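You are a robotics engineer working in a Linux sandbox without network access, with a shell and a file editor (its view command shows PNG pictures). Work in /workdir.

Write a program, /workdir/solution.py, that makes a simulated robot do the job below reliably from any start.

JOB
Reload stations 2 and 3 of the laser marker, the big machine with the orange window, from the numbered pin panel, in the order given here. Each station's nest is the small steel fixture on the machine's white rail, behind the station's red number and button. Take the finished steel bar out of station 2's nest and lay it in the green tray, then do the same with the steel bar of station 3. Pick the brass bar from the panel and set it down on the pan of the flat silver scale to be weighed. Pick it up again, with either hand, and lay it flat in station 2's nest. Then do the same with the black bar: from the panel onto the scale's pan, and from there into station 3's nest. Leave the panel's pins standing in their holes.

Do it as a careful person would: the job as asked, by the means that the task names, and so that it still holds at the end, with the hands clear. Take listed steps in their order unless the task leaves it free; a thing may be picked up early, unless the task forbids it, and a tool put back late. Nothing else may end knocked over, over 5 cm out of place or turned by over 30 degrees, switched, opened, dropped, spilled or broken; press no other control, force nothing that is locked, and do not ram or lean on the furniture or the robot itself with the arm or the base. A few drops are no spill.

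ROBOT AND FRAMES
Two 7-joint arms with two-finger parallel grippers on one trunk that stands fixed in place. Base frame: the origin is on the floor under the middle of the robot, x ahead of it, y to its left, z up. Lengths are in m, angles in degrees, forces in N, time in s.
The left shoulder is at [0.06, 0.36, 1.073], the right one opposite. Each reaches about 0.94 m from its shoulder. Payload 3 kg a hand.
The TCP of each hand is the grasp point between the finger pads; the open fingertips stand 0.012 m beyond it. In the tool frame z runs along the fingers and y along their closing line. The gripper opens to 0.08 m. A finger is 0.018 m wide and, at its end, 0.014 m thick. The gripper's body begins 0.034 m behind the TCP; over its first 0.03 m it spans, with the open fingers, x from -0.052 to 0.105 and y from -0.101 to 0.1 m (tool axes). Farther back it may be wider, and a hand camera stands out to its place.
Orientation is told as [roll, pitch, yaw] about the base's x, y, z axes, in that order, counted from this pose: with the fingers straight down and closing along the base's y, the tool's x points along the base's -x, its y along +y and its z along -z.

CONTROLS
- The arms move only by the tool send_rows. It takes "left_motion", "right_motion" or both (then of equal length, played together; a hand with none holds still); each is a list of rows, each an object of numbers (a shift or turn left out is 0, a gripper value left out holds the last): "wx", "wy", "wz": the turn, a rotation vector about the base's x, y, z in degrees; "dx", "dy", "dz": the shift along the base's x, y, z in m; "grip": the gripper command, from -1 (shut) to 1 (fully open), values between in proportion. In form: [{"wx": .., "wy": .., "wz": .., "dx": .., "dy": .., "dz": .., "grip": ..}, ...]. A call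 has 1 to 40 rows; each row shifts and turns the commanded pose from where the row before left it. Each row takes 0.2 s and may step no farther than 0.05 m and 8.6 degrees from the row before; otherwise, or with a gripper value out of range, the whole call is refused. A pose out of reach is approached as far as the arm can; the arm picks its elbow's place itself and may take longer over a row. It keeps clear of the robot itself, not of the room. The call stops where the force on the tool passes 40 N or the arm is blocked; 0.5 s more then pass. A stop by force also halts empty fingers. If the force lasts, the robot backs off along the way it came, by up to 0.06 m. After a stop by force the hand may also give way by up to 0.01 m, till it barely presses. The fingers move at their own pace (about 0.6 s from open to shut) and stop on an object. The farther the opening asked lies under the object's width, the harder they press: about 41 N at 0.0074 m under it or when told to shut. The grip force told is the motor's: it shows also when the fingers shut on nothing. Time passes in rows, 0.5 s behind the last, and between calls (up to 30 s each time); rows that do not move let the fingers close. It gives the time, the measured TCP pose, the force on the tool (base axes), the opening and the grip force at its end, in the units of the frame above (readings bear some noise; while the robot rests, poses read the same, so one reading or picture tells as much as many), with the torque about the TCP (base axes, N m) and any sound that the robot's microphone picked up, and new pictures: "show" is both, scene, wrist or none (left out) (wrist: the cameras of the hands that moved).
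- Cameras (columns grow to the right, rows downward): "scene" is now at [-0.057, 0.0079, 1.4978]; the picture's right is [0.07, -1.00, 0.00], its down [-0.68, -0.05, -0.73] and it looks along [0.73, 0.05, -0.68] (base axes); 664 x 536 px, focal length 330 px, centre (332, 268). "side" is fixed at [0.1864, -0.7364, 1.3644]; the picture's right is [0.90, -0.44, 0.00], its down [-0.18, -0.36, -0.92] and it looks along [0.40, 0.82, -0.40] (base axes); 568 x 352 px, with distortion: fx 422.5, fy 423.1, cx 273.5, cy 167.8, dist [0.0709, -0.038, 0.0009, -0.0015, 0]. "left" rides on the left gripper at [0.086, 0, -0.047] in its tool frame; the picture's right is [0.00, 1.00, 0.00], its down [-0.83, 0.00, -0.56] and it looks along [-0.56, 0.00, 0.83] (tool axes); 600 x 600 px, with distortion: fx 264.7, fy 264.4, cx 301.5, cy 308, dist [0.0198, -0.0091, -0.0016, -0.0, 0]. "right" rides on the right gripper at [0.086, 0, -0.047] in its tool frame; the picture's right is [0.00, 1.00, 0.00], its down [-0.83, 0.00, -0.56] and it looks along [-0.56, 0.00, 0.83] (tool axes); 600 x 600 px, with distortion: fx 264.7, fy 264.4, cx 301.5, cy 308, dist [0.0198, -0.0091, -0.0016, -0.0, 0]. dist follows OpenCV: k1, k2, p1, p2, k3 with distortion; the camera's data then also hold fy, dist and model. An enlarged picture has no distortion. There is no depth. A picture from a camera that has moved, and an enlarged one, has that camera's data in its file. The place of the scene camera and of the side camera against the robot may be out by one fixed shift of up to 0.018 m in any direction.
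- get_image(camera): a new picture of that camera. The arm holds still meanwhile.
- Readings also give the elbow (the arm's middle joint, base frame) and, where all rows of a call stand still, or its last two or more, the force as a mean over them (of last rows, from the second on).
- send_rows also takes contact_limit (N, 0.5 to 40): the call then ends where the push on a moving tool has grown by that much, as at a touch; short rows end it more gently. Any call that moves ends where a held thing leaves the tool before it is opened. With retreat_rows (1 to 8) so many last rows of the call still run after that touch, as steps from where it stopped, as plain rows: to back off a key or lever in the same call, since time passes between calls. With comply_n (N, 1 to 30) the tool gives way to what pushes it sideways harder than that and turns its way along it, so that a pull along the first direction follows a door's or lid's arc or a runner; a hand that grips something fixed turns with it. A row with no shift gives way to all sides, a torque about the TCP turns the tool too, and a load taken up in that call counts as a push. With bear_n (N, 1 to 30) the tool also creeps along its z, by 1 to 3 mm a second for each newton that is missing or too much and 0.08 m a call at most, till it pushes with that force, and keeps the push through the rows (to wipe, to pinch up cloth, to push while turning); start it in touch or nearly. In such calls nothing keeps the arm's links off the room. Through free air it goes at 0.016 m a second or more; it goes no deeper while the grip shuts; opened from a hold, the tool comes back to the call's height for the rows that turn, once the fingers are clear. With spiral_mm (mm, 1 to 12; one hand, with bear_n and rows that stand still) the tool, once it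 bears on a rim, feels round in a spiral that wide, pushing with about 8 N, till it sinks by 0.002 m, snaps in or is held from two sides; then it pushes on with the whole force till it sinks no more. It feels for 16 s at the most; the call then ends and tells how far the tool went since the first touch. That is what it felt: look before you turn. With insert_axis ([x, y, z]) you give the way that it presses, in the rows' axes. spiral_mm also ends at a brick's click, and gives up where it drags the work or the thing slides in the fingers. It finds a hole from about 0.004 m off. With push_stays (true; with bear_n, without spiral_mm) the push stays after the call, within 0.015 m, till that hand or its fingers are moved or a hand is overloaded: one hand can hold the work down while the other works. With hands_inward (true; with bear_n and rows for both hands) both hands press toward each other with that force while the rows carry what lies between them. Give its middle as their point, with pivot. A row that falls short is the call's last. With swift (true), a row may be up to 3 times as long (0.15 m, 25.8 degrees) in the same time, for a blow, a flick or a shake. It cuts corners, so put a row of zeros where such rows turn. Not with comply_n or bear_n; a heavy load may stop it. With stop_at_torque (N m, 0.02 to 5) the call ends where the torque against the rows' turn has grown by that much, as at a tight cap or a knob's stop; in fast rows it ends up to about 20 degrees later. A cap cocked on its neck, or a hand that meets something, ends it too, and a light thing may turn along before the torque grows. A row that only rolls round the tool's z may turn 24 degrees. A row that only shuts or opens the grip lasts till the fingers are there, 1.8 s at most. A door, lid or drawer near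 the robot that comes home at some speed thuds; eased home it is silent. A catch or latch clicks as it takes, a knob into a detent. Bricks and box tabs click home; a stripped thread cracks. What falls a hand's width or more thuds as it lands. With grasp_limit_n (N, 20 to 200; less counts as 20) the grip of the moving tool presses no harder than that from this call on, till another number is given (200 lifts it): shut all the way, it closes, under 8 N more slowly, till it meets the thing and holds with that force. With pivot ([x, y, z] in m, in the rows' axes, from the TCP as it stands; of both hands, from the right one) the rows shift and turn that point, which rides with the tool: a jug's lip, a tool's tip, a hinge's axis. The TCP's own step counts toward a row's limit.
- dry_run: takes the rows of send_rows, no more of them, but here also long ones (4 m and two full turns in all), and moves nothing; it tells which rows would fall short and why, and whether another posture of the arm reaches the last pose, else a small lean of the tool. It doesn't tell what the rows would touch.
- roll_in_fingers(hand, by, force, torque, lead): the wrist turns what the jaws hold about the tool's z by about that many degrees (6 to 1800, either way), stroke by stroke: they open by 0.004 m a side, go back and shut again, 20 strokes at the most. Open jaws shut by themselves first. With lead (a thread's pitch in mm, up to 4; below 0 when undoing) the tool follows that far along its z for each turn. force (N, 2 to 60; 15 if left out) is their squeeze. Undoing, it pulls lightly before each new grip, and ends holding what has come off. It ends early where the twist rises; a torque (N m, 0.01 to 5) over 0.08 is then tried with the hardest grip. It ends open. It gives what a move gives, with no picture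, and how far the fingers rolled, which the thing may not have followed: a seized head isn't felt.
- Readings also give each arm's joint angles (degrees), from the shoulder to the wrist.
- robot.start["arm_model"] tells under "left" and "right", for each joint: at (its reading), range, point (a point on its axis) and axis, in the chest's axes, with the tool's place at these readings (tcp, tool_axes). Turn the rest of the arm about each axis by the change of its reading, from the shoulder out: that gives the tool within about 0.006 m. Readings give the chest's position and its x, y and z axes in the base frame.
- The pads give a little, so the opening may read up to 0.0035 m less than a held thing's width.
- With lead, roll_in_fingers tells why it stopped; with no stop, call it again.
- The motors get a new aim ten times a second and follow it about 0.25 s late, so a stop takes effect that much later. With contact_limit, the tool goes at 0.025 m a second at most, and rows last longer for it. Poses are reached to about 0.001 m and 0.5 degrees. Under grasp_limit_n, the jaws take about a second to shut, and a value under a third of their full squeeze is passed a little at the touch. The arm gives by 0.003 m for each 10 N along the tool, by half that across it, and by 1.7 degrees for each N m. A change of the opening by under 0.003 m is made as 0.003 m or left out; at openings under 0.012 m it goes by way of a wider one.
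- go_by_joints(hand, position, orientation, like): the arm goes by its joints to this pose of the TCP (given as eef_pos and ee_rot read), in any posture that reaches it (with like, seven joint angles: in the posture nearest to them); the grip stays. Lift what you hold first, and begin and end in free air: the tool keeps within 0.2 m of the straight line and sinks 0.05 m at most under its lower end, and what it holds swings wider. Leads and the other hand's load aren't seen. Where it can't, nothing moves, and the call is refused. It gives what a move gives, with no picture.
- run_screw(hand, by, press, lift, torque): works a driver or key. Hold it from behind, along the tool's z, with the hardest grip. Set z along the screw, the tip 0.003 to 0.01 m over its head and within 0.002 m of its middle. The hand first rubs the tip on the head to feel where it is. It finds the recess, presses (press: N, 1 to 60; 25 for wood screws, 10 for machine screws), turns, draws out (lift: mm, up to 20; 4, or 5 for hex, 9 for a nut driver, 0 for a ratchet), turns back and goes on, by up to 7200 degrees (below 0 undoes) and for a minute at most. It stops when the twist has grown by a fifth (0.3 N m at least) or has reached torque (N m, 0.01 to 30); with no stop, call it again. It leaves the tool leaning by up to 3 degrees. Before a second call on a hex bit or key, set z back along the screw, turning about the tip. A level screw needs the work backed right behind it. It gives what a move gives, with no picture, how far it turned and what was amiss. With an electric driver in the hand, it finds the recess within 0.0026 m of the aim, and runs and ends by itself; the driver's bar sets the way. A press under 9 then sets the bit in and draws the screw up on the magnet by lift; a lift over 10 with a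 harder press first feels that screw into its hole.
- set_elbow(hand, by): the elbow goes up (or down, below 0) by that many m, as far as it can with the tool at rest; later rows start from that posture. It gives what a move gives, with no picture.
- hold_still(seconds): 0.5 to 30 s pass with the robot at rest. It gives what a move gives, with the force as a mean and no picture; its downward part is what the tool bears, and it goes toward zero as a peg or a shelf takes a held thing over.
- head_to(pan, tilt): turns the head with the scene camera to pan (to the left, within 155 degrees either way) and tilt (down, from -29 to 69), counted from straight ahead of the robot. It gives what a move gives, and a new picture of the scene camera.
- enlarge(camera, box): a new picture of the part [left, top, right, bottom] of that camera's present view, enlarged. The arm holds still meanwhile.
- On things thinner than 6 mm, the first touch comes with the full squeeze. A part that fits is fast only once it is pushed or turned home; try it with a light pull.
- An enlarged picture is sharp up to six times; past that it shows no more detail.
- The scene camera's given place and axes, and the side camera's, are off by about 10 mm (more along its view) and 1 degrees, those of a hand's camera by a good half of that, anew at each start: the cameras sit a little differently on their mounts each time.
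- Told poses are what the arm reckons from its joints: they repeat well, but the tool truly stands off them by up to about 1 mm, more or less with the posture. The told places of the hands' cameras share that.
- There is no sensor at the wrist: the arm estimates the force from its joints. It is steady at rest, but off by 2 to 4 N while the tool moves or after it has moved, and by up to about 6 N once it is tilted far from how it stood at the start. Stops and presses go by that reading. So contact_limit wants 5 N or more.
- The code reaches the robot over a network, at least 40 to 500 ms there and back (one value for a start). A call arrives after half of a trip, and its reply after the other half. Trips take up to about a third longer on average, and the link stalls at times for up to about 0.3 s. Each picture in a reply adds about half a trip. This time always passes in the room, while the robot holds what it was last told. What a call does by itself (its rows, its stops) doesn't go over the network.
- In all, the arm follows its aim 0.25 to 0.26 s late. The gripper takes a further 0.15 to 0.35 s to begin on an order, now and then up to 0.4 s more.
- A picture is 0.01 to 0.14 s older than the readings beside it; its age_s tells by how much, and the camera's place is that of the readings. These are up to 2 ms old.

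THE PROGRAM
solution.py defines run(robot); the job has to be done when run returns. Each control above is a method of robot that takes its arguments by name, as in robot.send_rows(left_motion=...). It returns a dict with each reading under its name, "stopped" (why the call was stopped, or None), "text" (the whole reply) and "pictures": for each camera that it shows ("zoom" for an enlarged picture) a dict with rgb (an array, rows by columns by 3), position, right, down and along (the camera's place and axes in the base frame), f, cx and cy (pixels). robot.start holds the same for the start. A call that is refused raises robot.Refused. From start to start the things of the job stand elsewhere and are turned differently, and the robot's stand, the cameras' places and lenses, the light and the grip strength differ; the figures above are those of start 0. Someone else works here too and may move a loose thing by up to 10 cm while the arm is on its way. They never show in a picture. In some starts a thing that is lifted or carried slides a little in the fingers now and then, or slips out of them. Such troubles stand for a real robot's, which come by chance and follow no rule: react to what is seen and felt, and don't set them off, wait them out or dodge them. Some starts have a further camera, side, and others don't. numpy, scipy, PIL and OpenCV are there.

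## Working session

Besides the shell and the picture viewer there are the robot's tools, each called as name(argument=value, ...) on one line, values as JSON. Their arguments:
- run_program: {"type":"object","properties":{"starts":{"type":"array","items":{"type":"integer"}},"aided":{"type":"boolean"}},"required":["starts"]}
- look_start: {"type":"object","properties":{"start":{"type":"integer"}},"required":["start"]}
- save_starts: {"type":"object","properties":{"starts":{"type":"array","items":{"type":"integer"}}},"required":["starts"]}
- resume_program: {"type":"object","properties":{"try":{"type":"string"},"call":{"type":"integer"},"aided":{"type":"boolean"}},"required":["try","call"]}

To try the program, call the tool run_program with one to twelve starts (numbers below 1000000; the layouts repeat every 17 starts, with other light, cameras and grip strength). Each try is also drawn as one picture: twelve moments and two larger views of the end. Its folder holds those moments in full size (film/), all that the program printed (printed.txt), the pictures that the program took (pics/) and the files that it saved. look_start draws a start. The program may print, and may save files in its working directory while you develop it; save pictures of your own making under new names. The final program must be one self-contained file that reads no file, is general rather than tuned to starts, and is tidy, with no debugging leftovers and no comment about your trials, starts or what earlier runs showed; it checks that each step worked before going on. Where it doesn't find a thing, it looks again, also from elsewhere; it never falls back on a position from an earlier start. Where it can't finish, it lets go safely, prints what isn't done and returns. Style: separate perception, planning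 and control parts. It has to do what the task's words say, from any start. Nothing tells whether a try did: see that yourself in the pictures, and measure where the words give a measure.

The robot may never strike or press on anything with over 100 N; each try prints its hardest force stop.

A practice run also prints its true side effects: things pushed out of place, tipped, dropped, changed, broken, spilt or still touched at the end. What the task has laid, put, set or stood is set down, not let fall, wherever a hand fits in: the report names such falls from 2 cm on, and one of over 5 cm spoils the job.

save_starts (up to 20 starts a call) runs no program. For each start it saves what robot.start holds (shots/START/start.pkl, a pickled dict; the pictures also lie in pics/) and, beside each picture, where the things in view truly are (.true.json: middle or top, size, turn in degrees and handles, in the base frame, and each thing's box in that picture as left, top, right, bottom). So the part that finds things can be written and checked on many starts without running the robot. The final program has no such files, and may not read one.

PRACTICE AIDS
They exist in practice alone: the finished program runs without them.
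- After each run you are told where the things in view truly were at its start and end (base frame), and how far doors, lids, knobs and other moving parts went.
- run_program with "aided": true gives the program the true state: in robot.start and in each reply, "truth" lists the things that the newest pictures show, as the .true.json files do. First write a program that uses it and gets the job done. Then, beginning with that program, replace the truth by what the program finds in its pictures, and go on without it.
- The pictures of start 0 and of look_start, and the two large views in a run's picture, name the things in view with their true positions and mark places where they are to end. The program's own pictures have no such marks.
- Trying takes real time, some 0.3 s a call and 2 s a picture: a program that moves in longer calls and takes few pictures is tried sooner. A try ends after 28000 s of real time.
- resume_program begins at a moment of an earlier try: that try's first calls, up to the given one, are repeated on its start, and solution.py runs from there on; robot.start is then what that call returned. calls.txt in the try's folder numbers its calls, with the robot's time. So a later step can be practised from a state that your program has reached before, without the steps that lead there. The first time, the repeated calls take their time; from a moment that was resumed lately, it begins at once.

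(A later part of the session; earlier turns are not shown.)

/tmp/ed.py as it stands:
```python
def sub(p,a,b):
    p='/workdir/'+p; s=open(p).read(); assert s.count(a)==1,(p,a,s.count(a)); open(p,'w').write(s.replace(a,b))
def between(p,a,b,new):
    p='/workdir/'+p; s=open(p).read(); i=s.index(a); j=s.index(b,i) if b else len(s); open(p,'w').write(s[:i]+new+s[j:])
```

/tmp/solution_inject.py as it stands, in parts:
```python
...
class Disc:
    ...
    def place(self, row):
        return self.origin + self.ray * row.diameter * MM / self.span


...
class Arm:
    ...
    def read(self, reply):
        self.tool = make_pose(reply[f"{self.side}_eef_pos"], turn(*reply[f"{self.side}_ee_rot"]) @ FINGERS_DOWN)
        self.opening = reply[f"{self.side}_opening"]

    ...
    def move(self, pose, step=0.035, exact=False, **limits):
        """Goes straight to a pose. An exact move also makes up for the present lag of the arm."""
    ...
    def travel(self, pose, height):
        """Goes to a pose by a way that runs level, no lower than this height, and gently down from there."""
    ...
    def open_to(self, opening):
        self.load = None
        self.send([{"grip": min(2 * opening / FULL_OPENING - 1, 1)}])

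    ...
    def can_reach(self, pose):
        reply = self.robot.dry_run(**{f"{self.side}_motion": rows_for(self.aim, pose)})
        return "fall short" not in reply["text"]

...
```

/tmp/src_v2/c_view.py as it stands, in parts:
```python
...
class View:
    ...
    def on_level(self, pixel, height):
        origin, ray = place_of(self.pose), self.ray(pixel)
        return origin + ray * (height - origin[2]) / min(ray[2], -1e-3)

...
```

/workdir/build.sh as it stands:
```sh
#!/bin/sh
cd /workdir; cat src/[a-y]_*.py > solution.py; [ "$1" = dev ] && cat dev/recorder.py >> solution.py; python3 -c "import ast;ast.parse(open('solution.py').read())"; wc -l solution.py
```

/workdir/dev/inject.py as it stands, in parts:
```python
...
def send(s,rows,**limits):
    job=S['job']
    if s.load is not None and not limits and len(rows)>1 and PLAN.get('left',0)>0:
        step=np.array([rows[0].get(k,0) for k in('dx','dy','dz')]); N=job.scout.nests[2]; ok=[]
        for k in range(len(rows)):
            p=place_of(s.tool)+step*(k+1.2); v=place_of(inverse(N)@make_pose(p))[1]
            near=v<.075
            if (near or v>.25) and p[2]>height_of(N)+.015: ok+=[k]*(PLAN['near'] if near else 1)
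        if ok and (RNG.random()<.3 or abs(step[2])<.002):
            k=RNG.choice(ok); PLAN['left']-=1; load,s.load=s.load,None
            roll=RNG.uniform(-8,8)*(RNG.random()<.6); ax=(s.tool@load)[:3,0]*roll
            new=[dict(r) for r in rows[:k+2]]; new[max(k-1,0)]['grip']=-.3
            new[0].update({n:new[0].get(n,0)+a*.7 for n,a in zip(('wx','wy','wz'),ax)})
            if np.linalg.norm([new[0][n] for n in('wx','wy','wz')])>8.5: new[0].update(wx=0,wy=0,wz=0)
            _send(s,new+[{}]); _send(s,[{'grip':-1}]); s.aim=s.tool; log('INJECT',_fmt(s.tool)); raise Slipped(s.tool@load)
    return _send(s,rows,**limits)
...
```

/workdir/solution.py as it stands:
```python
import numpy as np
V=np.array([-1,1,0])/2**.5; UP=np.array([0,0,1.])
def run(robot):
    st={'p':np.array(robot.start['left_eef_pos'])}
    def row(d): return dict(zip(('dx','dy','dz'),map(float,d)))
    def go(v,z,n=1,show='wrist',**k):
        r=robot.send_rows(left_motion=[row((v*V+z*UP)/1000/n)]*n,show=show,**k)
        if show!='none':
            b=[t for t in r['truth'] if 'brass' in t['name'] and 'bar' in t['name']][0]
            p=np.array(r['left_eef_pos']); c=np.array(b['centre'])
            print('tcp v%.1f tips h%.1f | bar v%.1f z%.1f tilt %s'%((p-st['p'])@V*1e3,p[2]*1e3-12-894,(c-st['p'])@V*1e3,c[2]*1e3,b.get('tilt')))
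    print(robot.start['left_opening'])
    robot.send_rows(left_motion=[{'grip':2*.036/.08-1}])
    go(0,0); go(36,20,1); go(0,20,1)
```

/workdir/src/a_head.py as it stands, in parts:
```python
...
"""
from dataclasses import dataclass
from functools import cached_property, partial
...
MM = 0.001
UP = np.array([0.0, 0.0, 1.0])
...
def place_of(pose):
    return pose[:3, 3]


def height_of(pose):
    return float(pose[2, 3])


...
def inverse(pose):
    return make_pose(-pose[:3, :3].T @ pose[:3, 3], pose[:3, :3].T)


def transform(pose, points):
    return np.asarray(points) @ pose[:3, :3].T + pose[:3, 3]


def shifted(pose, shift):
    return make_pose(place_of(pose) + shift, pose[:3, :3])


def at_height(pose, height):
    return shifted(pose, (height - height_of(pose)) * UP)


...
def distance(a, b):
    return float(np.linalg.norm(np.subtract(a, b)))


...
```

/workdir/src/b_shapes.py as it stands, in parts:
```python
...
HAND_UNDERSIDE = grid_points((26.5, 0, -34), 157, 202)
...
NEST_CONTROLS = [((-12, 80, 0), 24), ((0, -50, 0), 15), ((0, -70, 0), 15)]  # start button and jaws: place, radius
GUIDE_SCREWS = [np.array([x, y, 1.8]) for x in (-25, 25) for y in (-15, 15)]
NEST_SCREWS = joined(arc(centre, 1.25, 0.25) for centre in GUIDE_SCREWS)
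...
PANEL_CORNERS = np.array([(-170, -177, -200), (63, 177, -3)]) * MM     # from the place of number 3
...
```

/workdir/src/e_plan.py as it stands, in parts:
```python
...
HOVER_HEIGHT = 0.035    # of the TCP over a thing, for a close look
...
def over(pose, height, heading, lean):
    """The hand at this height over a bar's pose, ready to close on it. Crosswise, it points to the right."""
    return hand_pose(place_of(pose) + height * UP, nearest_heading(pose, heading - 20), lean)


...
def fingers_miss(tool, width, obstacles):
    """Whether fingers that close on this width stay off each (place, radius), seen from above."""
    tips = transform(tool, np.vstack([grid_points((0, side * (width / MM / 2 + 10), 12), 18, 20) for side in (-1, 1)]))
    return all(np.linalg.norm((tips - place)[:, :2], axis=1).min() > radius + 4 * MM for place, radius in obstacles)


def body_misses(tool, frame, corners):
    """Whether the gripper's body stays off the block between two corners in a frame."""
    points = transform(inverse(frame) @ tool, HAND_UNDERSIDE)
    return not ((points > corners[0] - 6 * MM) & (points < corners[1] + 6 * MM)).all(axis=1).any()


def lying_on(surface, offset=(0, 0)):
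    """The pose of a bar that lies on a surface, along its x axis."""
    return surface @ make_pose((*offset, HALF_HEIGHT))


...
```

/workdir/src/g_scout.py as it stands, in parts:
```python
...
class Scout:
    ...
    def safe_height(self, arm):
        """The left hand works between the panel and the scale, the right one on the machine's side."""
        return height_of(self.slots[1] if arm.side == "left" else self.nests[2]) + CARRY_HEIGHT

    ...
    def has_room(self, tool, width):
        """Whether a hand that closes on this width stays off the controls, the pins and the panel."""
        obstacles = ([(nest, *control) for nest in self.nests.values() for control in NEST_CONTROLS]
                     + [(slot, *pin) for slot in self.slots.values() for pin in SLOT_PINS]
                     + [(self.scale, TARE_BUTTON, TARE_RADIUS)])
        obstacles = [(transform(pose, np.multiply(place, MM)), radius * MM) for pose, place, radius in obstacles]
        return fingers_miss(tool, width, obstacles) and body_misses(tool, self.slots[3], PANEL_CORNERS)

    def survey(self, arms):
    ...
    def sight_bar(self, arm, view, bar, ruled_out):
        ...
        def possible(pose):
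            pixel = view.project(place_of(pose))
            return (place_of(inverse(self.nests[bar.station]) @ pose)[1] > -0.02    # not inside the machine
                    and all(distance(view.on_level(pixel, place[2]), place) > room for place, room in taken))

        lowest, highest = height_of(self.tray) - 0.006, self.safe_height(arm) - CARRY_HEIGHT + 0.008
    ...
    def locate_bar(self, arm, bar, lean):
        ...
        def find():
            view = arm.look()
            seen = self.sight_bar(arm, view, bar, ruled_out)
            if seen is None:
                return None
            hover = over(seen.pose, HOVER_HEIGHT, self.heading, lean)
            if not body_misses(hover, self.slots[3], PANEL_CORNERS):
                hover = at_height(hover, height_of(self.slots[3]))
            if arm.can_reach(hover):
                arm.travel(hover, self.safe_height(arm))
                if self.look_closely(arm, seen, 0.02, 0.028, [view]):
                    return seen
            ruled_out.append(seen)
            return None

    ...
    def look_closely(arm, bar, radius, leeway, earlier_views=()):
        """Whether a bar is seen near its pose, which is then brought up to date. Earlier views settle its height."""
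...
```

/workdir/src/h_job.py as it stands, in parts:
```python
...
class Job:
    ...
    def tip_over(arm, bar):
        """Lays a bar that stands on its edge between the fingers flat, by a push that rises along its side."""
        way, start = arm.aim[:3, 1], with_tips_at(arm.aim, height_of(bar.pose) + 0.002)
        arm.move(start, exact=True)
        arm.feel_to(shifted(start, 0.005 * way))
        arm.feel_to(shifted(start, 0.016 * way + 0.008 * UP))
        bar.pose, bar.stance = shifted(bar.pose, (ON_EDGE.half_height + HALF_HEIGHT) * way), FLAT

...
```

```bash
cd /workdir; cp -r src /tmp/src_v3; grep -h "> pick left b" runs/01[2346]_*/trace.txt | grep -E "brass" | awk '{print $7,$8,$9}' | sort | uniq | head -0; for f in runs/01[2346]_*/trace.txt; do grep -m1 "> pick left brass" $f | sed 's/.*brass(//' | awk '{printf "%s ",$3}'; done; echo
python3 - <<'E'
exec(open('/tmp/ed.py').read())
sub('src/b_shapes.py','''GUIDE_SCREWS = [''','''MACHINE_CORNERS = np.array([(-900, -900, -900), (900, -15, 900)]) * MM    # all that lies behind the nests
RAIL_CORNERS = np.array([(-900, -900, -900), (900, 100, -21)]) * MM
GUIDE_SCREWS = [''')
between('src/e_plan.py','def body_misses','def lying_on','''def in_block(points, frame, corners, margin):
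    """Whether any of the points lies in the block between two corners in a frame, grown by the margin."""
    points = transform(inverse(frame), points)
    return bool(((points > corners[0] - margin) & (points < corners[1] + margin)).all(axis=-1).any())


''')
sub('src/g_scout.py','''        return fingers_miss(tool, width, obstacles) and body_misses(tool, self.slots[3], PANEL_CORNERS)
''','''        return fingers_miss(tool, width, obstacles) and self.clears_panel(tool)

    def clears_panel(self, tool):
        return not in_block(transform(tool, HAND_UNDERSIDE), self.slots[3], PANEL_CORNERS, 6 * MM)

    def is_in_the_open(self, pose):
        """Whether a pose lies outside the machine, the rail and the panel, where a hand may get at it."""
        blocks = [(self.nests[2], MACHINE_CORNERS), (self.nests[2], RAIL_CORNERS), (self.slots[3], PANEL_CORNERS)]
        return not any(in_block(place_of(pose), *block, -5 * MM) for block in blocks)

    def hover_over(self, pose, lean):
        """The hand over a pose for a close look, and higher than the nests or the panel beside it."""
        tool = over(pose, HOVER_HEIGHT, self.heading, lean)
        beside = self.nests[2] if self.clears_panel(tool) else self.slots[3]
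        return at_height(tool, max(height_of(tool), height_of(beside) + 0.025))
''')
sub('src/g_scout.py','''            return (place_of(inverse(self.nests[bar.station]) @ pose)[1] > -0.02    # not inside the machine
                    and all(distance(view.on_level(pixel, place[2]), place) > room for place, room in taken))
''','''            return self.is_in_the_open(pose) and all(
                distance(view.on_level(pixel, place[2]), place) > room for place, room in taken)
''')
between('src/g_scout.py','''            hover = over(seen.pose''','''            ruled_out.append(seen)''','''            hover = self.hover_over(seen.pose, lean)
            if arm.can_reach(hover):
                with suppress(Mishap):
                    arm.travel(hover, self.safe_height(arm))
                if self.look_closely(arm, seen, 0.02, 0.028, [view]) and self.is_in_the_open(seen.pose):
                    return seen
''')
sub('src/a_head.py','from dataclasses import','from contextlib import suppress\nfrom dataclasses import')
between('src/h_job.py','''        """Lays a bar that stands on its edge''','''        bar.pose, bar.stance = shifted''','''        """Lays a bar that stands on its edge between the fingers flat, by a brisk push that rises along its side."""
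        way = arm.aim[:3, 1]
        arm.open_to(0.036)
        arm.move(shifted(arm.aim, 0.036 * way + 0.020 * UP), step=0.045)
''')
E
sed -n '/def locate_bar/,/bar.pose, bar.stance, bar.seated/p' src/g_scout.py; cat src/c_view.py
```

```text
964.7 965.5 965.8 964.6 964.6 963.8 964.8 965.9 964.4 963.6 964.7 964.0 964.0 965.9 965.9 964.5 965.1 963.0 964.4 963.2 964.2 964.5 965.0 964.8 
    def locate_bar(self, arm, bar, lean):
        """Finds a bar from above, and brings the hand down to a close look that confirms it."""
        ruled_out = []

        def find():
            view = arm.look()
            seen = self.sight_bar(arm, view, bar, ruled_out)
            if seen is None:
                return None
            hover = self.hover_over(seen.pose, lean)
            if arm.can_reach(hover):
                with suppress(Mishap):
                    arm.travel(hover, self.safe_height(arm))
                if self.look_closely(arm, seen, 0.02, 0.028, [view]) and self.is_in_the_open(seen.pose):
                    return seen
            ruled_out.append(seen)
            return None

        tool = hand_pose(place_of(bar.pose) + LOOK_HEIGHT * UP, self.heading, lean)
        seen = self.seek(arm, at_height(tool, max(height_of(tool), self.safe_height(arm))), find, f"the {bar.metal} bar")
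        if distance(place_of(seen.pose), place_of(bar.pose)) > 0.005:
            bar.grips_tried = 0
        bar.pose, bar.stance, bar.seated = seen.pose, seen.stance, self.is_seated(seen)
# ----------------------------------------------------------------------------
# Perception: pictures and the fitting of outlines
# ----------------------------------------------------------------------------

def edge_tensor(image, blur):
    """The colour gradient as a complex picture: squared strength, doubled angle."""
    smooth = cv2.GaussianBlur(image.astype(np.float32), (0, 0), blur)
    across = cv2.Sobel(smooth, cv2.CV_32F, 1, 0, scale=0.125)
    down = cv2.Sobel(smooth, cv2.CV_32F, 0, 1, scale=0.125)
    return np.atleast_3d((across + 1j * down) ** 2).mean(axis=2)


def sample(image, pixels):
    pixels = pixels.astype(np.float32)
    return cv2.remap(image, pixels[..., 0], pixels[..., 1], cv2.INTER_LINEAR,
                     borderMode=cv2.BORDER_REPLICATE)


def camera_pose(picture):
    axes = np.stack([picture["right"], picture["down"], picture["along"]], axis=1)
    return make_pose(picture["position"], Rotation.from_matrix(axes).as_matrix())


class View:
    """A picture without distortion, its camera's pose and colour cast, and what the hand hides."""

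    def __init__(self, picture, pose, cast=1.0):
        self.raw = np.asarray(picture["rgb"], np.uint8)
        self.pose, self.cast = pose, cast
        self.focal = picture["f"]
        self.centre = np.array([picture["cx"], picture["cy"]]) - 0.5
        self.size = np.array(self.raw.shape[1::-1])
        self.hidden = np.zeros(self.raw.shape[:2], np.uint8)

    @cached_property
    def rgb(self):
        """The picture without its colour cast. A colour that is cut off counts as the strongest."""
        rgb = self.raw / self.cast
        return np.where(self.raw > 245, rgb.max(axis=2, keepdims=True), rgb).astype(np.float32)

    def project(self, points):
        local = (points - place_of(self.pose)) @ self.pose[:3, :3]
        return self.centre + self.focal * local[..., :2] / np.maximum(local[..., 2:], 1e-3)

    def ray(self, pixel):
        return unit(self.pose[:3, :3] @ np.append((pixel - self.centre) / self.focal, 1))

    def on_level(self, pixel, height):
        origin, ray = place_of(self.pose), self.ray(pixel)
        return origin + ray * (height - origin[2]) / min(ray[2], -1e-3)

    def pixel_size(self, point):
        """The length that one pixel spans at this point."""
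        return max((point - place_of(self.pose)) @ self.pose[:3, 2], 0.02) / self.focal

    def hide(self, corners):
        hull = cv2.convexHull(np.clip(self.project(corners), -9999, 9999).astype(np.int32))
        cv2.fillConvexPoly(self.hidden, hull, 1)

    def shows(self, pixels):
        inside = ((pixels > 3) & (pixels < self.size - 4)).all(axis=-1)
        columns, rows = np.moveaxis(np.clip(pixels, 0, self.size - 1).astype(int), -1, 0)
        return inside & (self.hidden[rows, columns] == 0)

    def colours(self, points):
        """The colours at those of the points that show."""
        pixels = self.project(points)
        return sample(self.rgb, pixels[None])[0][self.shows(pixels)]

    @cached_property
    def edges(self):
        """Places and normals of the edge points, to a fraction of a pixel."""
        tensor = edge_tensor(self.raw, 1.0)
        strength = np.sqrt(np.abs(tensor))
        angle = np.angle(tensor) / 2
        normals = np.dstack([np.cos(angle), np.sin(angle)])
        grid = np.dstack(np.meshgrid(np.arange(self.size[0]), np.arange(self.size[1])))
        before, behind = sample(strength, grid - normals), sample(strength, grid + normals)
        noise = np.percentile(strength, 25)
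        keep = (strength >= before) & (strength > behind) & (strength > max(1.0, 5 * noise))
        before, peak, behind = before[keep], strength[keep], behind[keep]
        offset = 0.5 * (behind - before) / (2 * peak - before - behind + 1e-6)
        return grid[keep] + offset[:, None] * normals[keep], normals[keep]

    @cached_property
    def edge_tree(self):
        return cKDTree(self.edge_keys(*self.edges))

    @staticmethod
    def edge_keys(pixels, normals):
        x, y = normals.T
        return np.c_[pixels, 6 * (x * x - y * y), 12 * x * y]

    def faces(self, outline):
        return outline.facing(place_of(self.pose)) > 0

    def trace(self, outline):
        """The outline in the picture: pixels and normals."""
        pixels = self.project(outline.points)
        along = unit(self.project(outline.points + 1e-4 * outline.tangents) - pixels)
        return pixels, np.c_[-along[:, 1], along[:, 0]]

    def match(self, outline):
        """For the outline's points that show: index, normal and the way to the nearest like edge."""
        pixels, normals = self.trace(outline)
        index = np.flatnonzero(self.faces(outline) & self.shows(pixels))
        pixels, normals = pixels[index], normals[index]
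        places, edge_normals = self.edges
        if not len(places):
            return index, normals, np.full(len(index), 99.0)
        nearest = self.edge_tree.query(self.edge_keys(pixels, normals))[1]
        gap = places[nearest] - pixels
        alike = np.abs((edge_normals[nearest] * normals).sum(axis=1)) > 0.92
        across = (gap * normals).sum(axis=1)
        beside = np.abs(gap[:, 0] * normals[:, 1] - gap[:, 1] * normals[:, 0]) < 2 + np.abs(across)
        return index, normals, np.where(alike & beside, across, 99.0)


class MaskView(View):
    """A view of one colour alone, in which a thing shows only by its silhouette."""

    def __init__(self, view, mask):
        vars(self).update({name: vars(view)[name] for name in ("pose", "focal", "centre", "size", "hidden")})
        self.raw = 255 * mask[..., None].astype(np.uint8)

    def faces(self, outline):
        return outline.facing(place_of(self.pose)) == 1


@dataclass
class Fit:
    """A pose and the share of the outline in sight that lies on edges of the pictures."""
    pose: np.ndarray
    support: float
    seen: int


ANY_WAY = np.ones(6, bool)
LEVEL = np.array([1, 1, 1, 0, 0, 1], bool)
IN_PLANE = np.array([1, 1, 0, 0, 0, 1], bool)


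def stepped(pose, step):
    """The pose after a shift and a turn in its own frame."""
    return pose @ make_pose(step[:3], Rotation.from_rotvec(step[3:]).as_matrix())


def fit_outline(pairs, pose, free=LEVEL, reach=4.0):
    """Moves the pose until the outline of each (view, outline) pair lies on the view's edges."""
    damping = np.diag(np.array([4e5, 4e5, 4e5, 400, 400, 400])[free])
    for tolerance in [*np.geomspace(reach, 0.8, 9), 0.7, 0.7, 0.7]:
        normal_matrix, right_side = damping.copy(), np.zeros(free.sum())
        for view, outline in pairs:
            index, normals, gaps = view.match(outline.moved(pose))
            points = outline.points[index]
            pixels = view.project(transform(pose, points))
            slopes = np.stack([
                ((view.project(transform(stepped(pose, 1e-5 * way), points)) - pixels) * normals).sum(axis=1)
                for way in np.eye(6)[free]], axis=1) / 1e-5
            weights = np.clip(1 - (gaps / (2.5 * tolerance)) ** 2, 0, 1) ** 2
            normal_matrix += slopes.T @ (weights[:, None] * slopes)
            right_side += slopes.T @ (weights * gaps)
        step = np.zeros(6)
        step[free] = np.linalg.solve(normal_matrix, right_side)
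        pose = stepped(pose, step)
    return rate_outline(pairs, pose)


def rate_outline(pairs, pose):
    misses = np.concatenate([view.match(outline.moved(pose))[2]
                             / max(1.2, 0.25 * MM / view.pixel_size(place_of(pose)))
                             for view, outline in pairs])
    return Fit(pose, float(np.exp(-0.5 * misses ** 4).sum() / max(len(misses), 1)), len(misses))


def edge_map(view, plane, pixels, normals, half, cell):
    """Lays edge points of a view on the plane's grid: complex, with doubled angles."""
    def on_plane(pixels):
        camera = inverse(plane) @ view.pose
        rays = np.c_[(pixels - view.centre) / view.focal, np.ones(len(pixels))] @ camera[:3, :3].T
        reach = -camera[2, 3] / rays[:, 2]
        return (camera[:2, 3] + rays[:, :2] * np.where(reach > 0, reach, 1e3)[:, None]) @ [1, 1j]

    places = on_plane(pixels)
    ways = on_plane(pixels + 0.1 * np.c_[-normals[:, 1], normals[:, 0]]) - places
    cells = np.round(np.c_[places.imag, places.real] / cell).astype(int) + half
    inside = ((cells >= 0) & (cells <= 2 * half)).all(axis=1)
    grid = np.zeros((2 * half + 1, 2 * half + 1), np.complex64)
    lengths = np.minimum(10 * np.abs(ways) / cell, 1)
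    np.add.at(grid, tuple(cells[inside].T), (lengths * np.exp(2j * np.angle(ways)))[inside])
    return np.dstack([grid.real, grid.imag]) / np.maximum(np.abs(grid), 1)[..., None]


def search_outline(view, outline, guess, radius, cell, headings=(0,), heights=(0,), count=6):
    """The poses that best suit the view's edges, within a radius in the xy plane of the guess."""
    extent = int(1.3 * np.linalg.norm(outline.points, axis=1).max() / cell) + 2
    spread = int(radius / cell)
    pixels, normals = view.edges
    keep = view.shows(pixels)
    found = []
    for height in heights:
        plane = guess @ make_pose((0, 0, height))
        edges = edge_map(view, plane, pixels[keep], normals[keep], spread + extent, cell)
        edges = cv2.GaussianBlur(edges, (0, 0), 0.9)
        edges /= np.maximum(np.linalg.norm(edges, axis=2, keepdims=True), 0.35)  # many edges count as one
        for heading in headings:
            placed = outline.moved(plane @ make_pose(axes=turn(z=heading)))
            placed = placed.part(view.faces(placed))
            shape = edge_map(view, plane, *view.trace(placed), extent, cell)
            shape /= np.linalg.norm(shape, axis=2, keepdims=True) + 1e-6
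            mean = shape.sum(axis=(0, 1)) / np.square(shape).sum()
            shape *= 1 - shape @ mean[:, None]  # the rarer direction, as of a bar's ends, counts for more
            scores = cv2.matchTemplate(edges, shape, cv2.TM_CCORR) / np.linalg.norm(shape, axis=2).sum()
            rows, columns = np.nonzero(scores == cv2.dilate(scores, np.ones((3, 3))))
            peaks = np.c_[scores[rows, columns], (columns - spread) * cell, (rows - spread) * cell]
            found += [(*peak, height, heading) for peak in peaks[np.argsort(-peaks[:, 0])[:count]].tolist()]
    return [guess @ make_pose(shift, turn(z=heading)) for _, *shift, heading in sorted(found, reverse=True)[:count]]


def best_fit(pairs, poses, free=LEVEL, reach=4.0):
    return max((fit_outline(pairs, pose, free, reach) for pose in poses), key=lambda fit: fit.support)
```

```bash
cd /workdir; sed -i "s/new\[max(k-1,0)\]\['grip'\]=-.3/new[max(k-1,0)]['grip']=min(1,2*(s.opening+.016)\/.08-1)/" dev/inject.py; grep -c "s.opening+.016" dev/inject.py; ./build.sh dev; cat dev/inject.py >> solution.py
```

```text
1
1441 solution.py
```

run_program(starts=[4,7,12,16,2,9], aided=true)

```text
start 4: the program ran to its end; ended at 567 s after 429 calls; force stops 0; side effects: bar was dropped, not set down; bar was dropped, not set down; bar doesn't lie flat; steel bar was let fall 7 cm into its place; steel bar was let fall 6 cm into its place; picture: runs/020_start4/film.png
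truly, at the start (base frame, m): steel bar middle [0.823, -0.196, 0.921], turned 135.0 degrees; done tray top [0.421, -0.031, 0.879], turned 135.0 degrees; steel bar middle [0.646, -0.372, 0.921], turned 135.0 degrees; brass bar middle [0.687, 0.353, 0.965], turned 135.0 degrees; parts scale pan top [0.601, 0.037, 0.894], turned -135.0 degrees; station two nest top [0.823, -0.196, 0.918], turned 135.0 degrees; black aluminium bar middle [0.636, 0.404, 0.965], turned 135.0 degrees; station three nest top [0.646, -0.372, 0.918], turned 135.0 degrees; locating pin middle [0.661, 0.342, 0.963], turned 135.0 degrees; locating pin middle [0.676, 0.327, 0.963], turned 135.0 degrees; locating pin middle [0.625, 0.378, 0.963], turned 135.0 degrees; locating pin middle [0.61, 0.393, 0.963], turned 135.0 degrees; station three button flap middle [0.577, -0.317, 0.893], turned to -0.0 degrees (shut 0.0, open 115.0); locating pin middle [0.711, 0.292, 0.963], turned 135.0 degrees; station three start button middle [0.583, -0.322, 0.891], slid to -0.0 (shut 0.0, open 0.004); locating pin middle [0.727, 0.277, 0.963], turned 135.0 degrees
truly, at the end (base frame, m): steel bar middle [0.793, -0.187, 0.894], turned 165.0 degrees; done tray top [0.421, -0.031, 0.879], turned 135.0 degrees; steel bar middle [0.617, -0.33, 0.903], turned 149.0 degrees; brass bar middle [0.823, -0.196, 0.921], turned 135.0 degrees; parts scale pan top [0.603, 0.036, 0.894], turned -135.0 degrees; station two nest top [0.823, -0.196, 0.918], turned 135.0 degrees; black aluminium bar middle [0.646, -0.372, 0.921], turned 135.0 degrees; station three nest top [0.646, -0.372, 0.918], turned 135.0 degrees; station three button flap middle [0.577, -0.317, 0.893], turned to -0.0 degrees (shut 0.0, open 115.0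); station three start button middle [0.583, -0.322, 0.891], slid to -0.0 (shut 0.0, open 0.004); locating pin middle [0.61, 0.393, 0.963], turned 135.0 degrees; locating pin middle [0.625, 0.378, 0.963], turned 135.0 degrees; locating pin middle [0.647, 0.43, 0.963], turned 135.0 degrees; locating pin middle [0.662, 0.415, 0.963], turned 135.0 degrees; station three upper jaw middle [0.697, -0.423, 0.931], slid to -0.0 (shut 0.0, open 0.004); locating pin middle [0.661, 0.342, 0.963], turned 135.0 degrees
truly, parts that move: station three button flap turns from 0 (shut) to 115 (open) degrees: -0 at the start, -0 to -0 on the way, -0 at the end; station three start button slides from 0 (shut) to 4 (open) mm: -0 at the start, -0 to -0 on the way, -0 at the end; station three upper jaw slides from 0 (shut) to 4 (open) mm: -0 at the start, -0 to -0 on the way, -0 at the end; station two upper jaw slides from 0 (shut) to 4 (open) mm: -0 at the start, -0 to -0 on the way, -0 at the end; station two lower jaw slides from 0 (shut) to 4 (open) mm: -0 at the start, -0 to -0 on the way, -0 at the end; station two start button slides from 0 (shut) to 4 (open) mm: -0 at the start, -0 to -0 on the way, -0 at the end; station two button flap turns from 0 (shut) to 115 (open) degrees: -0 at the start, -0 to -0 on the way, -0 at the end; station two swivel head turns from 0 (shut) to 180 (open) degrees: 0 at the start, 0 to 0 on the way, 0 at the end
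FAILED lay the steel bar of station 2 in the tray : the steel bar is not in sight
FAILED lay the steel bar of station 3 in the tray : the fingers don't get down beside the steel bar

start 7: the program ran to its end; ended at 624 s after 364 calls; force stops 0; side effects: bar was dropped, not set down; steel bar was let fall 6 cm into its place; picture: runs/020_start7/film.png
truly, at the start (base frame, m): steel bar middle [0.823, -0.196, 0.921], turned 135.0 degrees; done tray top [0.338, 0.072, 0.88], turned 135.0 degrees; steel bar middle [0.646, -0.372, 0.921], turned 135.0 degrees; brass bar middle [0.687, 0.353, 0.965], turned 135.0 degrees; parts scale pan top [0.517, 0.141, 0.894], turned -135.0 degrees; station two nest top [0.823, -0.196, 0.918], turned 135.0 degrees; black aluminium bar middle [0.636, 0.404, 0.965], turned 135.0 degrees; station three nest top [0.646, -0.372, 0.918], turned 135.0 degrees; locating pin middle [0.61, 0.393, 0.963], turned 135.0 degrees; locating pin middle [0.625, 0.378, 0.963], turned 135.0 degrees; locating pin middle [0.661, 0.342, 0.963], turned 135.0 degrees; locating pin middle [0.647, 0.43, 0.963], turned 135.0 degrees; locating pin middle [0.662, 0.415, 0.963], turned 135.0 degrees; locating pin middle [0.676, 0.327, 0.963], turned 135.0 degrees; station three button flap middle [0.577, -0.317, 0.893], turned to -0.0 degrees (shut 0.0, open 115.0); station three start button middle [0.583, -0.322, 0.891], slid to -0.0 (shut 0.0, open 0.004)
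truly, at the end (base frame, m): steel bar middle [0.796, -0.182, 0.894], turned 48.0 degrees; done tray top [0.338, 0.072, 0.88], turned 135.0 degrees; steel bar middle [0.363, 0.048, 0.883], turned -135.0 degrees; brass bar middle [0.823, -0.196, 0.921], turned 135.0 degrees; parts scale pan top [0.517, 0.141, 0.894], turned -135.0 degrees; station two nest top [0.823, -0.196, 0.918], turned 135.0 degrees; black aluminium bar middle [0.646, -0.373, 0.921], turned 135.0 degrees; station three nest top [0.646, -0.372, 0.918], turned 135.0 degrees; station three button flap middle [0.577, -0.317, 0.893], turned to -0.0 degrees (shut 0.0, open 115.0); station three start button middle [0.583, -0.322, 0.891], slid to -0.0 (shut 0.0, open 0.004); locating pin middle [0.61, 0.393, 0.963], turned 135.0 degrees; locating pin middle [0.625, 0.378, 0.963], turned 135.0 degrees; locating pin middle [0.647, 0.43, 0.963], turned 135.0 degrees; locating pin middle [0.662, 0.415, 0.963], turned 135.0 degrees; station three upper jaw middle [0.697, -0.423, 0.931], slid to -0.0 (shut 0.0, open 0.004); locating pin middle [0.661, 0.342, 0.963], turned 133.0 degrees
truly, parts that move: station three button flap turns from 0 (shut) to 115 (open) degrees: -0 at the start, -0 to -0 on the way, -0 at the end; station three start button slides from 0 (shut) to 4 (open) mm: -0 at the start, -0 to -0 on the way, -0 at the end; station three upper jaw slides from 0 (shut) to 4 (open) mm: -0 at the start, -0 to -0 on the way, -0 at the end; station two upper jaw slides from 0 (shut) to 4 (open) mm: -0 at the start, -0 to -0 on the way, -0 at the end; station two lower jaw slides from 0 (shut) to 4 (open) mm: -0 at the start, -0 to -0 on the way, -0 at the end; station two start button slides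 from 0 (shut) to 4 (open) mm: -0 at the start, -0 to -0 on the way, -0 at the end; station two button flap turns from 0 (shut) to 115 (open) degrees: -0 at the start, -0 to -0 on the way, -0 at the end; station two swivel head turns from 0 (shut) to 180 (open) degrees: 0 at the start, 0 to 0 on the way, 0 at the end
FAILED lay the steel bar of station 2 in the tray : the steel bar is not in sight

start 12: the program ran to its end; ended at 575 s after 406 calls; force stops 0; side effects: bar was dropped, not set down; steel bar was let fall 6 cm into its place; steel bar was let fall 5 cm into its place; picture: runs/020_start12/film.png
truly, at the start (base frame, m): steel bar middle [0.858, -0.16, 0.921], turned 135.0 degrees; done tray top [0.375, 0.105, 0.88], turned 135.0 degrees; steel bar middle [0.681, -0.337, 0.921], turned 135.0 degrees; brass bar middle [0.722, 0.388, 0.965], turned 135.0 degrees; parts scale pan top [0.554, 0.174, 0.894], turned -135.0 degrees; station two nest top [0.858, -0.16, 0.918], turned 135.0 degrees; black aluminium bar middle [0.672, 0.439, 0.965], turned 135.0 degrees; station three nest top [0.681, -0.337, 0.918], turned 135.0 degrees; parts scale tare button middle [0.442, 0.209, 0.894], slid to -0.0 (shut 0.0, open 0.002); parts scale middle [0.542, 0.187, 0.885], turned -135.0 degrees; locating pin middle [0.646, 0.428, 0.963], turned 135.0 degrees; locating pin middle [0.661, 0.413, 0.963], turned 135.0 degrees; locating pin middle [0.696, 0.378, 0.963], turned 135.0 degrees; locating pin middle [0.711, 0.362, 0.963], turned 135.0 degrees; locating pin middle [0.747, 0.327, 0.963], turned 135.0 degrees; station three button flap middle [0.613, -0.282, 0.893], turned to -0.0 degrees (shut 0.0, open 115.0)
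truly, at the end (base frame, m): steel bar middle [0.831, -0.143, 0.894], turned 146.0 degrees; done tray top [0.375, 0.105, 0.88], turned 135.0 degrees; steel bar middle [0.663, -0.288, 0.903], turned 135.0 degrees; brass bar middle [0.858, -0.16, 0.921], turned 135.0 degrees; parts scale pan top [0.554, 0.174, 0.894], turned -135.0 degrees; station two nest top [0.858, -0.16, 0.918], turned 135.0 degrees; black aluminium bar middle [0.682, -0.337, 0.921], turned 135.0 degrees; station three nest top [0.681, -0.337, 0.918], turned 135.0 degrees; station three button flap middle [0.613, -0.282, 0.893], turned to -0.0 degrees (shut 0.0, open 115.0); station three start button middle [0.618, -0.287, 0.891], slid to -0.0 (shut 0.0, open 0.004); locating pin middle [0.646, 0.428, 0.963], turned 135.0 degrees; locating pin middle [0.661, 0.413, 0.963], turned 135.0 degrees; station four button flap middle [0.436, -0.459, 0.893], turned to -0.0 degrees (shut 0.0, open 115.0); station four start button middle [0.441, -0.464, 0.891], slid to -0.0 (shut 0.0, open 0.004); locating pin middle [0.683, 0.465, 0.963], turned 135.0 degrees; station three upper jaw middle [0.732, -0.388, 0.931], slid to -0.0 (shut 0.0, open 0.004)
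truly, parts that move: parts scale tare button slides from 0 (shut) to 2 (open) mm: -0 at the start, -0 to -0 on the way, -0 at the end; station three button flap turns from 0 (shut) to 115 (open) degrees: -0 at the start, -0 to -0 on the way, -0 at the end; station three upper jaw slides from 0 (shut) to 4 (open) mm: -0 at the start, -0 to -0 on the way, -0 at the end; station three start button slides from 0 (shut) to 4 (open) mm: -0 at the start, -0 to -0 on the way, -0 at the end; station four button flap turns from 0 (shut) to 115 (open) degrees: -0 at the start, -0 to -0 on the way, -0 at the end; station four start button slides from 0 (shut) to 4 (open) mm: -0 at the start, -0 to -0 on the way, -0 at the end; station two upper jaw slides from 0 (shut) to 4 (open) mm: -0 at the start, -0 to -0 on the way, -0 at the end; station two lower jaw slides from 0 (shut) to 4 (open) mm: -0 at the start, -0 to -0 on the way, -0 at the end
FAILED lay the steel bar of station 2 in the tray : the steel bar is not in sight
FAILED lay the steel bar of station 3 in the tray : the hand met something

start 16: the program ran to its end; ended at 433 s after 355 calls; force stops 0; side effects: none; picture: runs/020_start16/film.png
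truly, at the start (base frame, m): steel bar middle [0.823, -0.196, 0.921], turned 135.0 degrees; done tray top [0.422, -0.03, 0.879], turned 135.0 degrees; steel bar middle [0.646, -0.372, 0.921], turned 135.0 degrees; brass bar middle [0.687, 0.353, 0.965], turned 135.0 degrees; parts scale pan top [0.601, 0.038, 0.894], turned -135.0 degrees; station two nest top [0.823, -0.196, 0.918], turned 135.0 degrees; black aluminium bar middle [0.636, 0.404, 0.965], turned 135.0 degrees; station three nest top [0.646, -0.372, 0.918], turned 135.0 degrees; locating pin middle [0.711, 0.292, 0.963], turned 135.0 degrees; locating pin middle [0.676, 0.327, 0.963], turned 135.0 degrees; locating pin middle [0.727, 0.277, 0.963], turned 135.0 degrees; locating pin middle [0.661, 0.342, 0.963], turned 135.0 degrees; locating pin middle [0.762, 0.241, 0.963], turned 135.0 degrees; locating pin middle [0.625, 0.378, 0.963], turned 135.0 degrees; locating pin middle [0.777, 0.226, 0.963], turned 135.0 degrees; locating pin middle [0.748, 0.329, 0.963], turned 135.0 degrees
truly, at the end (base frame, m): steel bar middle [0.4, -0.006, 0.882], turned 130.0 degrees; done tray top [0.422, -0.03, 0.879], turned 135.0 degrees; steel bar middle [0.451, -0.058, 0.882], turned 135.0 degrees; brass bar middle [0.823, -0.197, 0.921], turned 135.0 degrees; parts scale pan top [0.601, 0.038, 0.894], turned -135.0 degrees; station two nest top [0.823, -0.196, 0.918], turned 135.0 degrees; black aluminium bar middle [0.644, -0.373, 0.921], turned -45.0 degrees; station three nest top [0.646, -0.372, 0.918], turned 135.0 degrees; station three button flap middle [0.577, -0.317, 0.893], turned to -0.0 degrees (shut 0.0, open 115.0); station three start button middle [0.583, -0.322, 0.891], slid to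 -0.0 (shut 0.0, open 0.004); locating pin middle [0.61, 0.393, 0.963], turned 135.0 degrees; locating pin middle [0.625, 0.378, 0.963], turned 135.0 degrees; locating pin middle [0.647, 0.43, 0.963], turned 135.0 degrees; locating pin middle [0.662, 0.415, 0.963], turned 135.0 degrees; station three upper jaw middle [0.697, -0.423, 0.931], slid to -0.0 (shut 0.0, open 0.004); locating pin middle [0.661, 0.342, 0.963], turned 135.0 degrees
truly, parts that move: station three upper jaw slides from 0 (shut) to 4 (open) mm: -0 at the start, -0 to -0 on the way, -0 at the end; station three button flap turns from 0 (shut) to 115 (open) degrees: -0 at the start, -0 to -0 on the way, -0 at the end; station three start button slides from 0 (shut) to 4 (open) mm: -0 at the start, -0 to -0 on the way, -0 at the end; station two upper jaw slides from 0 (shut) to 4 (open) mm: -0 at the start, -0 to -0 on the way, -0 at the end; station two lower jaw slides from 0 (shut) to 4 (open) mm: -0 at the start, -0 to -0 on the way, -0 at the end; station two start button slides from 0 (shut) to 4 (open) mm: -0 at the start, -0 to -0 on the way, -0 at the end; station two button flap turns from 0 (shut) to 115 (open) degrees: -0 at the start, -0 to -0 on the way, -0 at the end; station two swivel head turns from 0 (shut) to 180 (open) degrees: 0 at the start, 0 to 0 on the way, 0 at the end

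start 2: the program ran to its end; ended at 660 s after 401 calls; force stops 0; side effects: black was dropped, not set down; bar was dropped, not set down; steel bar was let fall 6 cm into its place; black aluminium bar was let fall 10 cm into its place; picture: runs/020_start2/film.png
truly, at the start (base frame, m): steel bar middle [0.858, -0.231, 0.921], turned 135.0 degrees; done tray top [0.373, 0.037, 0.88], turned 135.0 degrees; steel bar middle [0.681, -0.408, 0.921], turned 135.0 degrees; brass bar middle [0.722, 0.318, 0.965], turned 135.0 degrees; parts scale pan top [0.551, 0.106, 0.894], turned -135.0 degrees; station two nest top [0.858, -0.231, 0.918], turned 135.0 degrees; black aluminium bar middle [0.672, 0.368, 0.965], turned 135.0 degrees; station three nest top [0.681, -0.408, 0.918], turned 135.0 degrees; locating pin middle [0.646, 0.357, 0.963], turned 135.0 degrees; locating pin middle [0.661, 0.342, 0.963], turned 135.0 degrees; locating pin middle [0.696, 0.307, 0.963], turned 135.0 degrees; locating pin middle [0.683, 0.394, 0.963], turned 135.0 degrees; locating pin middle [0.711, 0.292, 0.963], turned 135.0 degrees; locating pin middle [0.698, 0.379, 0.963], turned 135.0 degrees; station three button flap middle [0.613, -0.353, 0.893], turned to -0.0 degrees (shut 0.0, open 115.0); station three start button middle [0.618, -0.358, 0.891], slid to -0.0 (shut 0.0, open 0.004)
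truly, at the end (base frame, m): steel bar middle [0.826, -0.222, 0.894], turned -43.0 degrees; done tray top [0.373, 0.037, 0.88], turned 135.0 degrees; steel bar middle [0.399, 0.014, 0.883], turned -135.0 degrees; brass bar middle [0.858, -0.231, 0.921], turned 135.0 degrees; parts scale pan top [0.551, 0.106, 0.894], turned -135.0 degrees; station two nest top [0.858, -0.231, 0.918], turned 135.0 degrees; black aluminium bar middle [0.585, 0.17, 0.897], turned -47.0 degrees; station three nest top [0.681, -0.408, 0.918], turned 135.0 degrees; station three button flap middle [0.613, -0.353, 0.893], turned to -0.0 degrees (shut 0.0, open 115.0); station three start button middle [0.618, -0.358, 0.891], slid to -0.0 (shut 0.0, open 0.004); locating pin middle [0.646, 0.357, 0.963], turned 135.0 degrees; locating pin middle [0.661, 0.342, 0.963], turned 135.0 degrees; locating pin middle [0.683, 0.394, 0.963], turned 135.0 degrees; locating pin middle [0.698, 0.379, 0.963], turned 135.0 degrees; station three upper jaw middle [0.732, -0.459, 0.931], slid to -0.0 (shut 0.0, open 0.004); station four button flap middle [0.436, -0.529, 0.893], turned to -0.0 degrees (shut 0.0, open 115.0)
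truly, parts that move: station three button flap turns from 0 (shut) to 115 (open) degrees: -0 at the start, -0 to -0 on the way, -0 at the end; station three start button slides from 0 (shut) to 4 (open) mm: -0 at the start, -0 to -0 on the way, -0 at the end; station two button flap turns from 0 (shut) to 115 (open) degrees: -0 at the start, -0 to -0 on the way, -0 at the end; station three upper jaw slides from 0 (shut) to 4 (open) mm: -0 at the start, -0 to -0 on the way, -0 at the end; station four button flap turns from 0 (shut) to 115 (open) degrees: -0 at the start, -0 to -0 on the way, -0 at the end; station two upper jaw slides from 0 (shut) to 4 (open) mm: -0 at the start, -0 to -0 on the way, -0 at the end; station two lower jaw slides from 0 (shut) to 4 (open) mm: -0 at the start, -0 to -0 on the way, -0 at the end; station two start button slides from 0 (shut) to 4 (open) mm: -0 at the start, -0 to -0 on the way, -0 at the end
FAILED lay the steel bar of station 2 in the tray : the steel bar is not in sight
FAILED weigh the black bar : the hand has no room to take the black bar

start 9: the program ran to its end; ended at 478 s after 359 calls; force stops 0; side effects: brass on the floor; black on the floor; brass was dropped, not set down; black was dropped, not set down; brass bar was let fall 86 cm into its place; black aluminium bar was let fall 91 cm into its place; picture: runs/020_start9/film.png
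truly, at the start (base frame, m): steel bar middle [0.858, -0.231, 0.921], turned 135.0 degrees; done tray top [0.371, 0.038, 0.879], turned 135.0 degrees; steel bar middle [0.681, -0.408, 0.921], turned 135.0 degrees; brass bar middle [0.722, 0.318, 0.965], turned 135.0 degrees; parts scale pan top [0.551, 0.107, 0.894], turned -135.0 degrees; station two nest top [0.858, -0.231, 0.918], turned 135.0 degrees; black aluminium bar middle [0.672, 0.368, 0.965], turned 135.0 degrees; station three nest top [0.681, -0.408, 0.918], turned 135.0 degrees; locating pin middle [0.646, 0.357, 0.963], turned 135.0 degrees; locating pin middle [0.661, 0.342, 0.963], turned 135.0 degrees; locating pin middle [0.696, 0.307, 0.963], turned 135.0 degrees; locating pin middle [0.711, 0.292, 0.963], turned 135.0 degrees; locating pin middle [0.747, 0.256, 0.963], turned 135.0 degrees; station three button flap middle [0.613, -0.353, 0.893], turned to -0.0 degrees (shut 0.0, open 115.0); parts scale tare button middle [0.438, 0.142, 0.894], slid to -0.0 (shut 0.0, open 0.002); locating pin middle [0.683, 0.394, 0.963], turned 135.0 degrees
truly, at the end (base frame, m): steel bar middle [0.349, 0.063, 0.882], turned 135.0 degrees; done tray top [0.371, 0.038, 0.879], turned 135.0 degrees; steel bar middle [0.397, 0.014, 0.882], turned 135.0 degrees; brass bar middle [0.776, -0.086, 0.003], turned 158.0 degrees; parts scale pan top [0.551, 0.107, 0.894], turned -135.0 degrees; station two nest top [0.858, -0.231, 0.918], turned 135.0 degrees; black aluminium bar middle [0.474, -0.309, 0.003], turned 168.0 degrees; station three nest top [0.681, -0.408, 0.918], turned 135.0 degrees; station three button flap middle [0.613, -0.353, 0.893], turned to -0.0 degrees (shut 0.0, open 115.0);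 station three start button middle [0.618, -0.358, 0.891], slid to -0.0 (shut 0.0, open 0.004); locating pin middle [0.646, 0.357, 0.963], turned 135.0 degrees; locating pin middle [0.661, 0.342, 0.963], turned 135.0 degrees; locating pin middle [0.683, 0.394, 0.963], turned 135.0 degrees; locating pin middle [0.698, 0.379, 0.963], turned 135.0 degrees; station three upper jaw middle [0.732, -0.459, 0.931], slid to -0.0 (shut 0.0, open 0.004); station four button flap middle [0.436, -0.529, 0.893], turned to -0.0 degrees (shut 0.0, open 115.0)
truly, parts that move: station three button flap turns from 0 (shut) to 115 (open) degrees: -0 at the start, -0 to -0 on the way, -0 at the end; parts scale tare button slides from 0 (shut) to 2 (open) mm: -0 at the start, -0 to -0 on the way, -0 at the end; station three start button slides from 0 (shut) to 4 (open) mm: -0 at the start, -0 to -0 on the way, -0 at the end; station three upper jaw slides from 0 (shut) to 4 (open) mm: -0 at the start, -0 to -0 on the way, -0 at the end; station four button flap turns from 0 (shut) to 115 (open) degrees: -0 at the start, -0 to -0 on the way, -0 at the end; station two upper jaw slides from 0 (shut) to 4 (open) mm: -0 at the start, -0 to -0 on the way, -0 at the end; station two lower jaw slides from 0 (shut) to 4 (open) mm: -0 at the start, -0 to -0 on the way, -0 at the end; station two start button slides from 0 (shut) to 4 (open) mm: -0 at the start, -0 to -0 on the way, -0 at the end
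FAILED lay the brass bar in station 2 : the brass bar is not in sight
FAILED lay the black bar in station 3 : the black bar is not in sight
```

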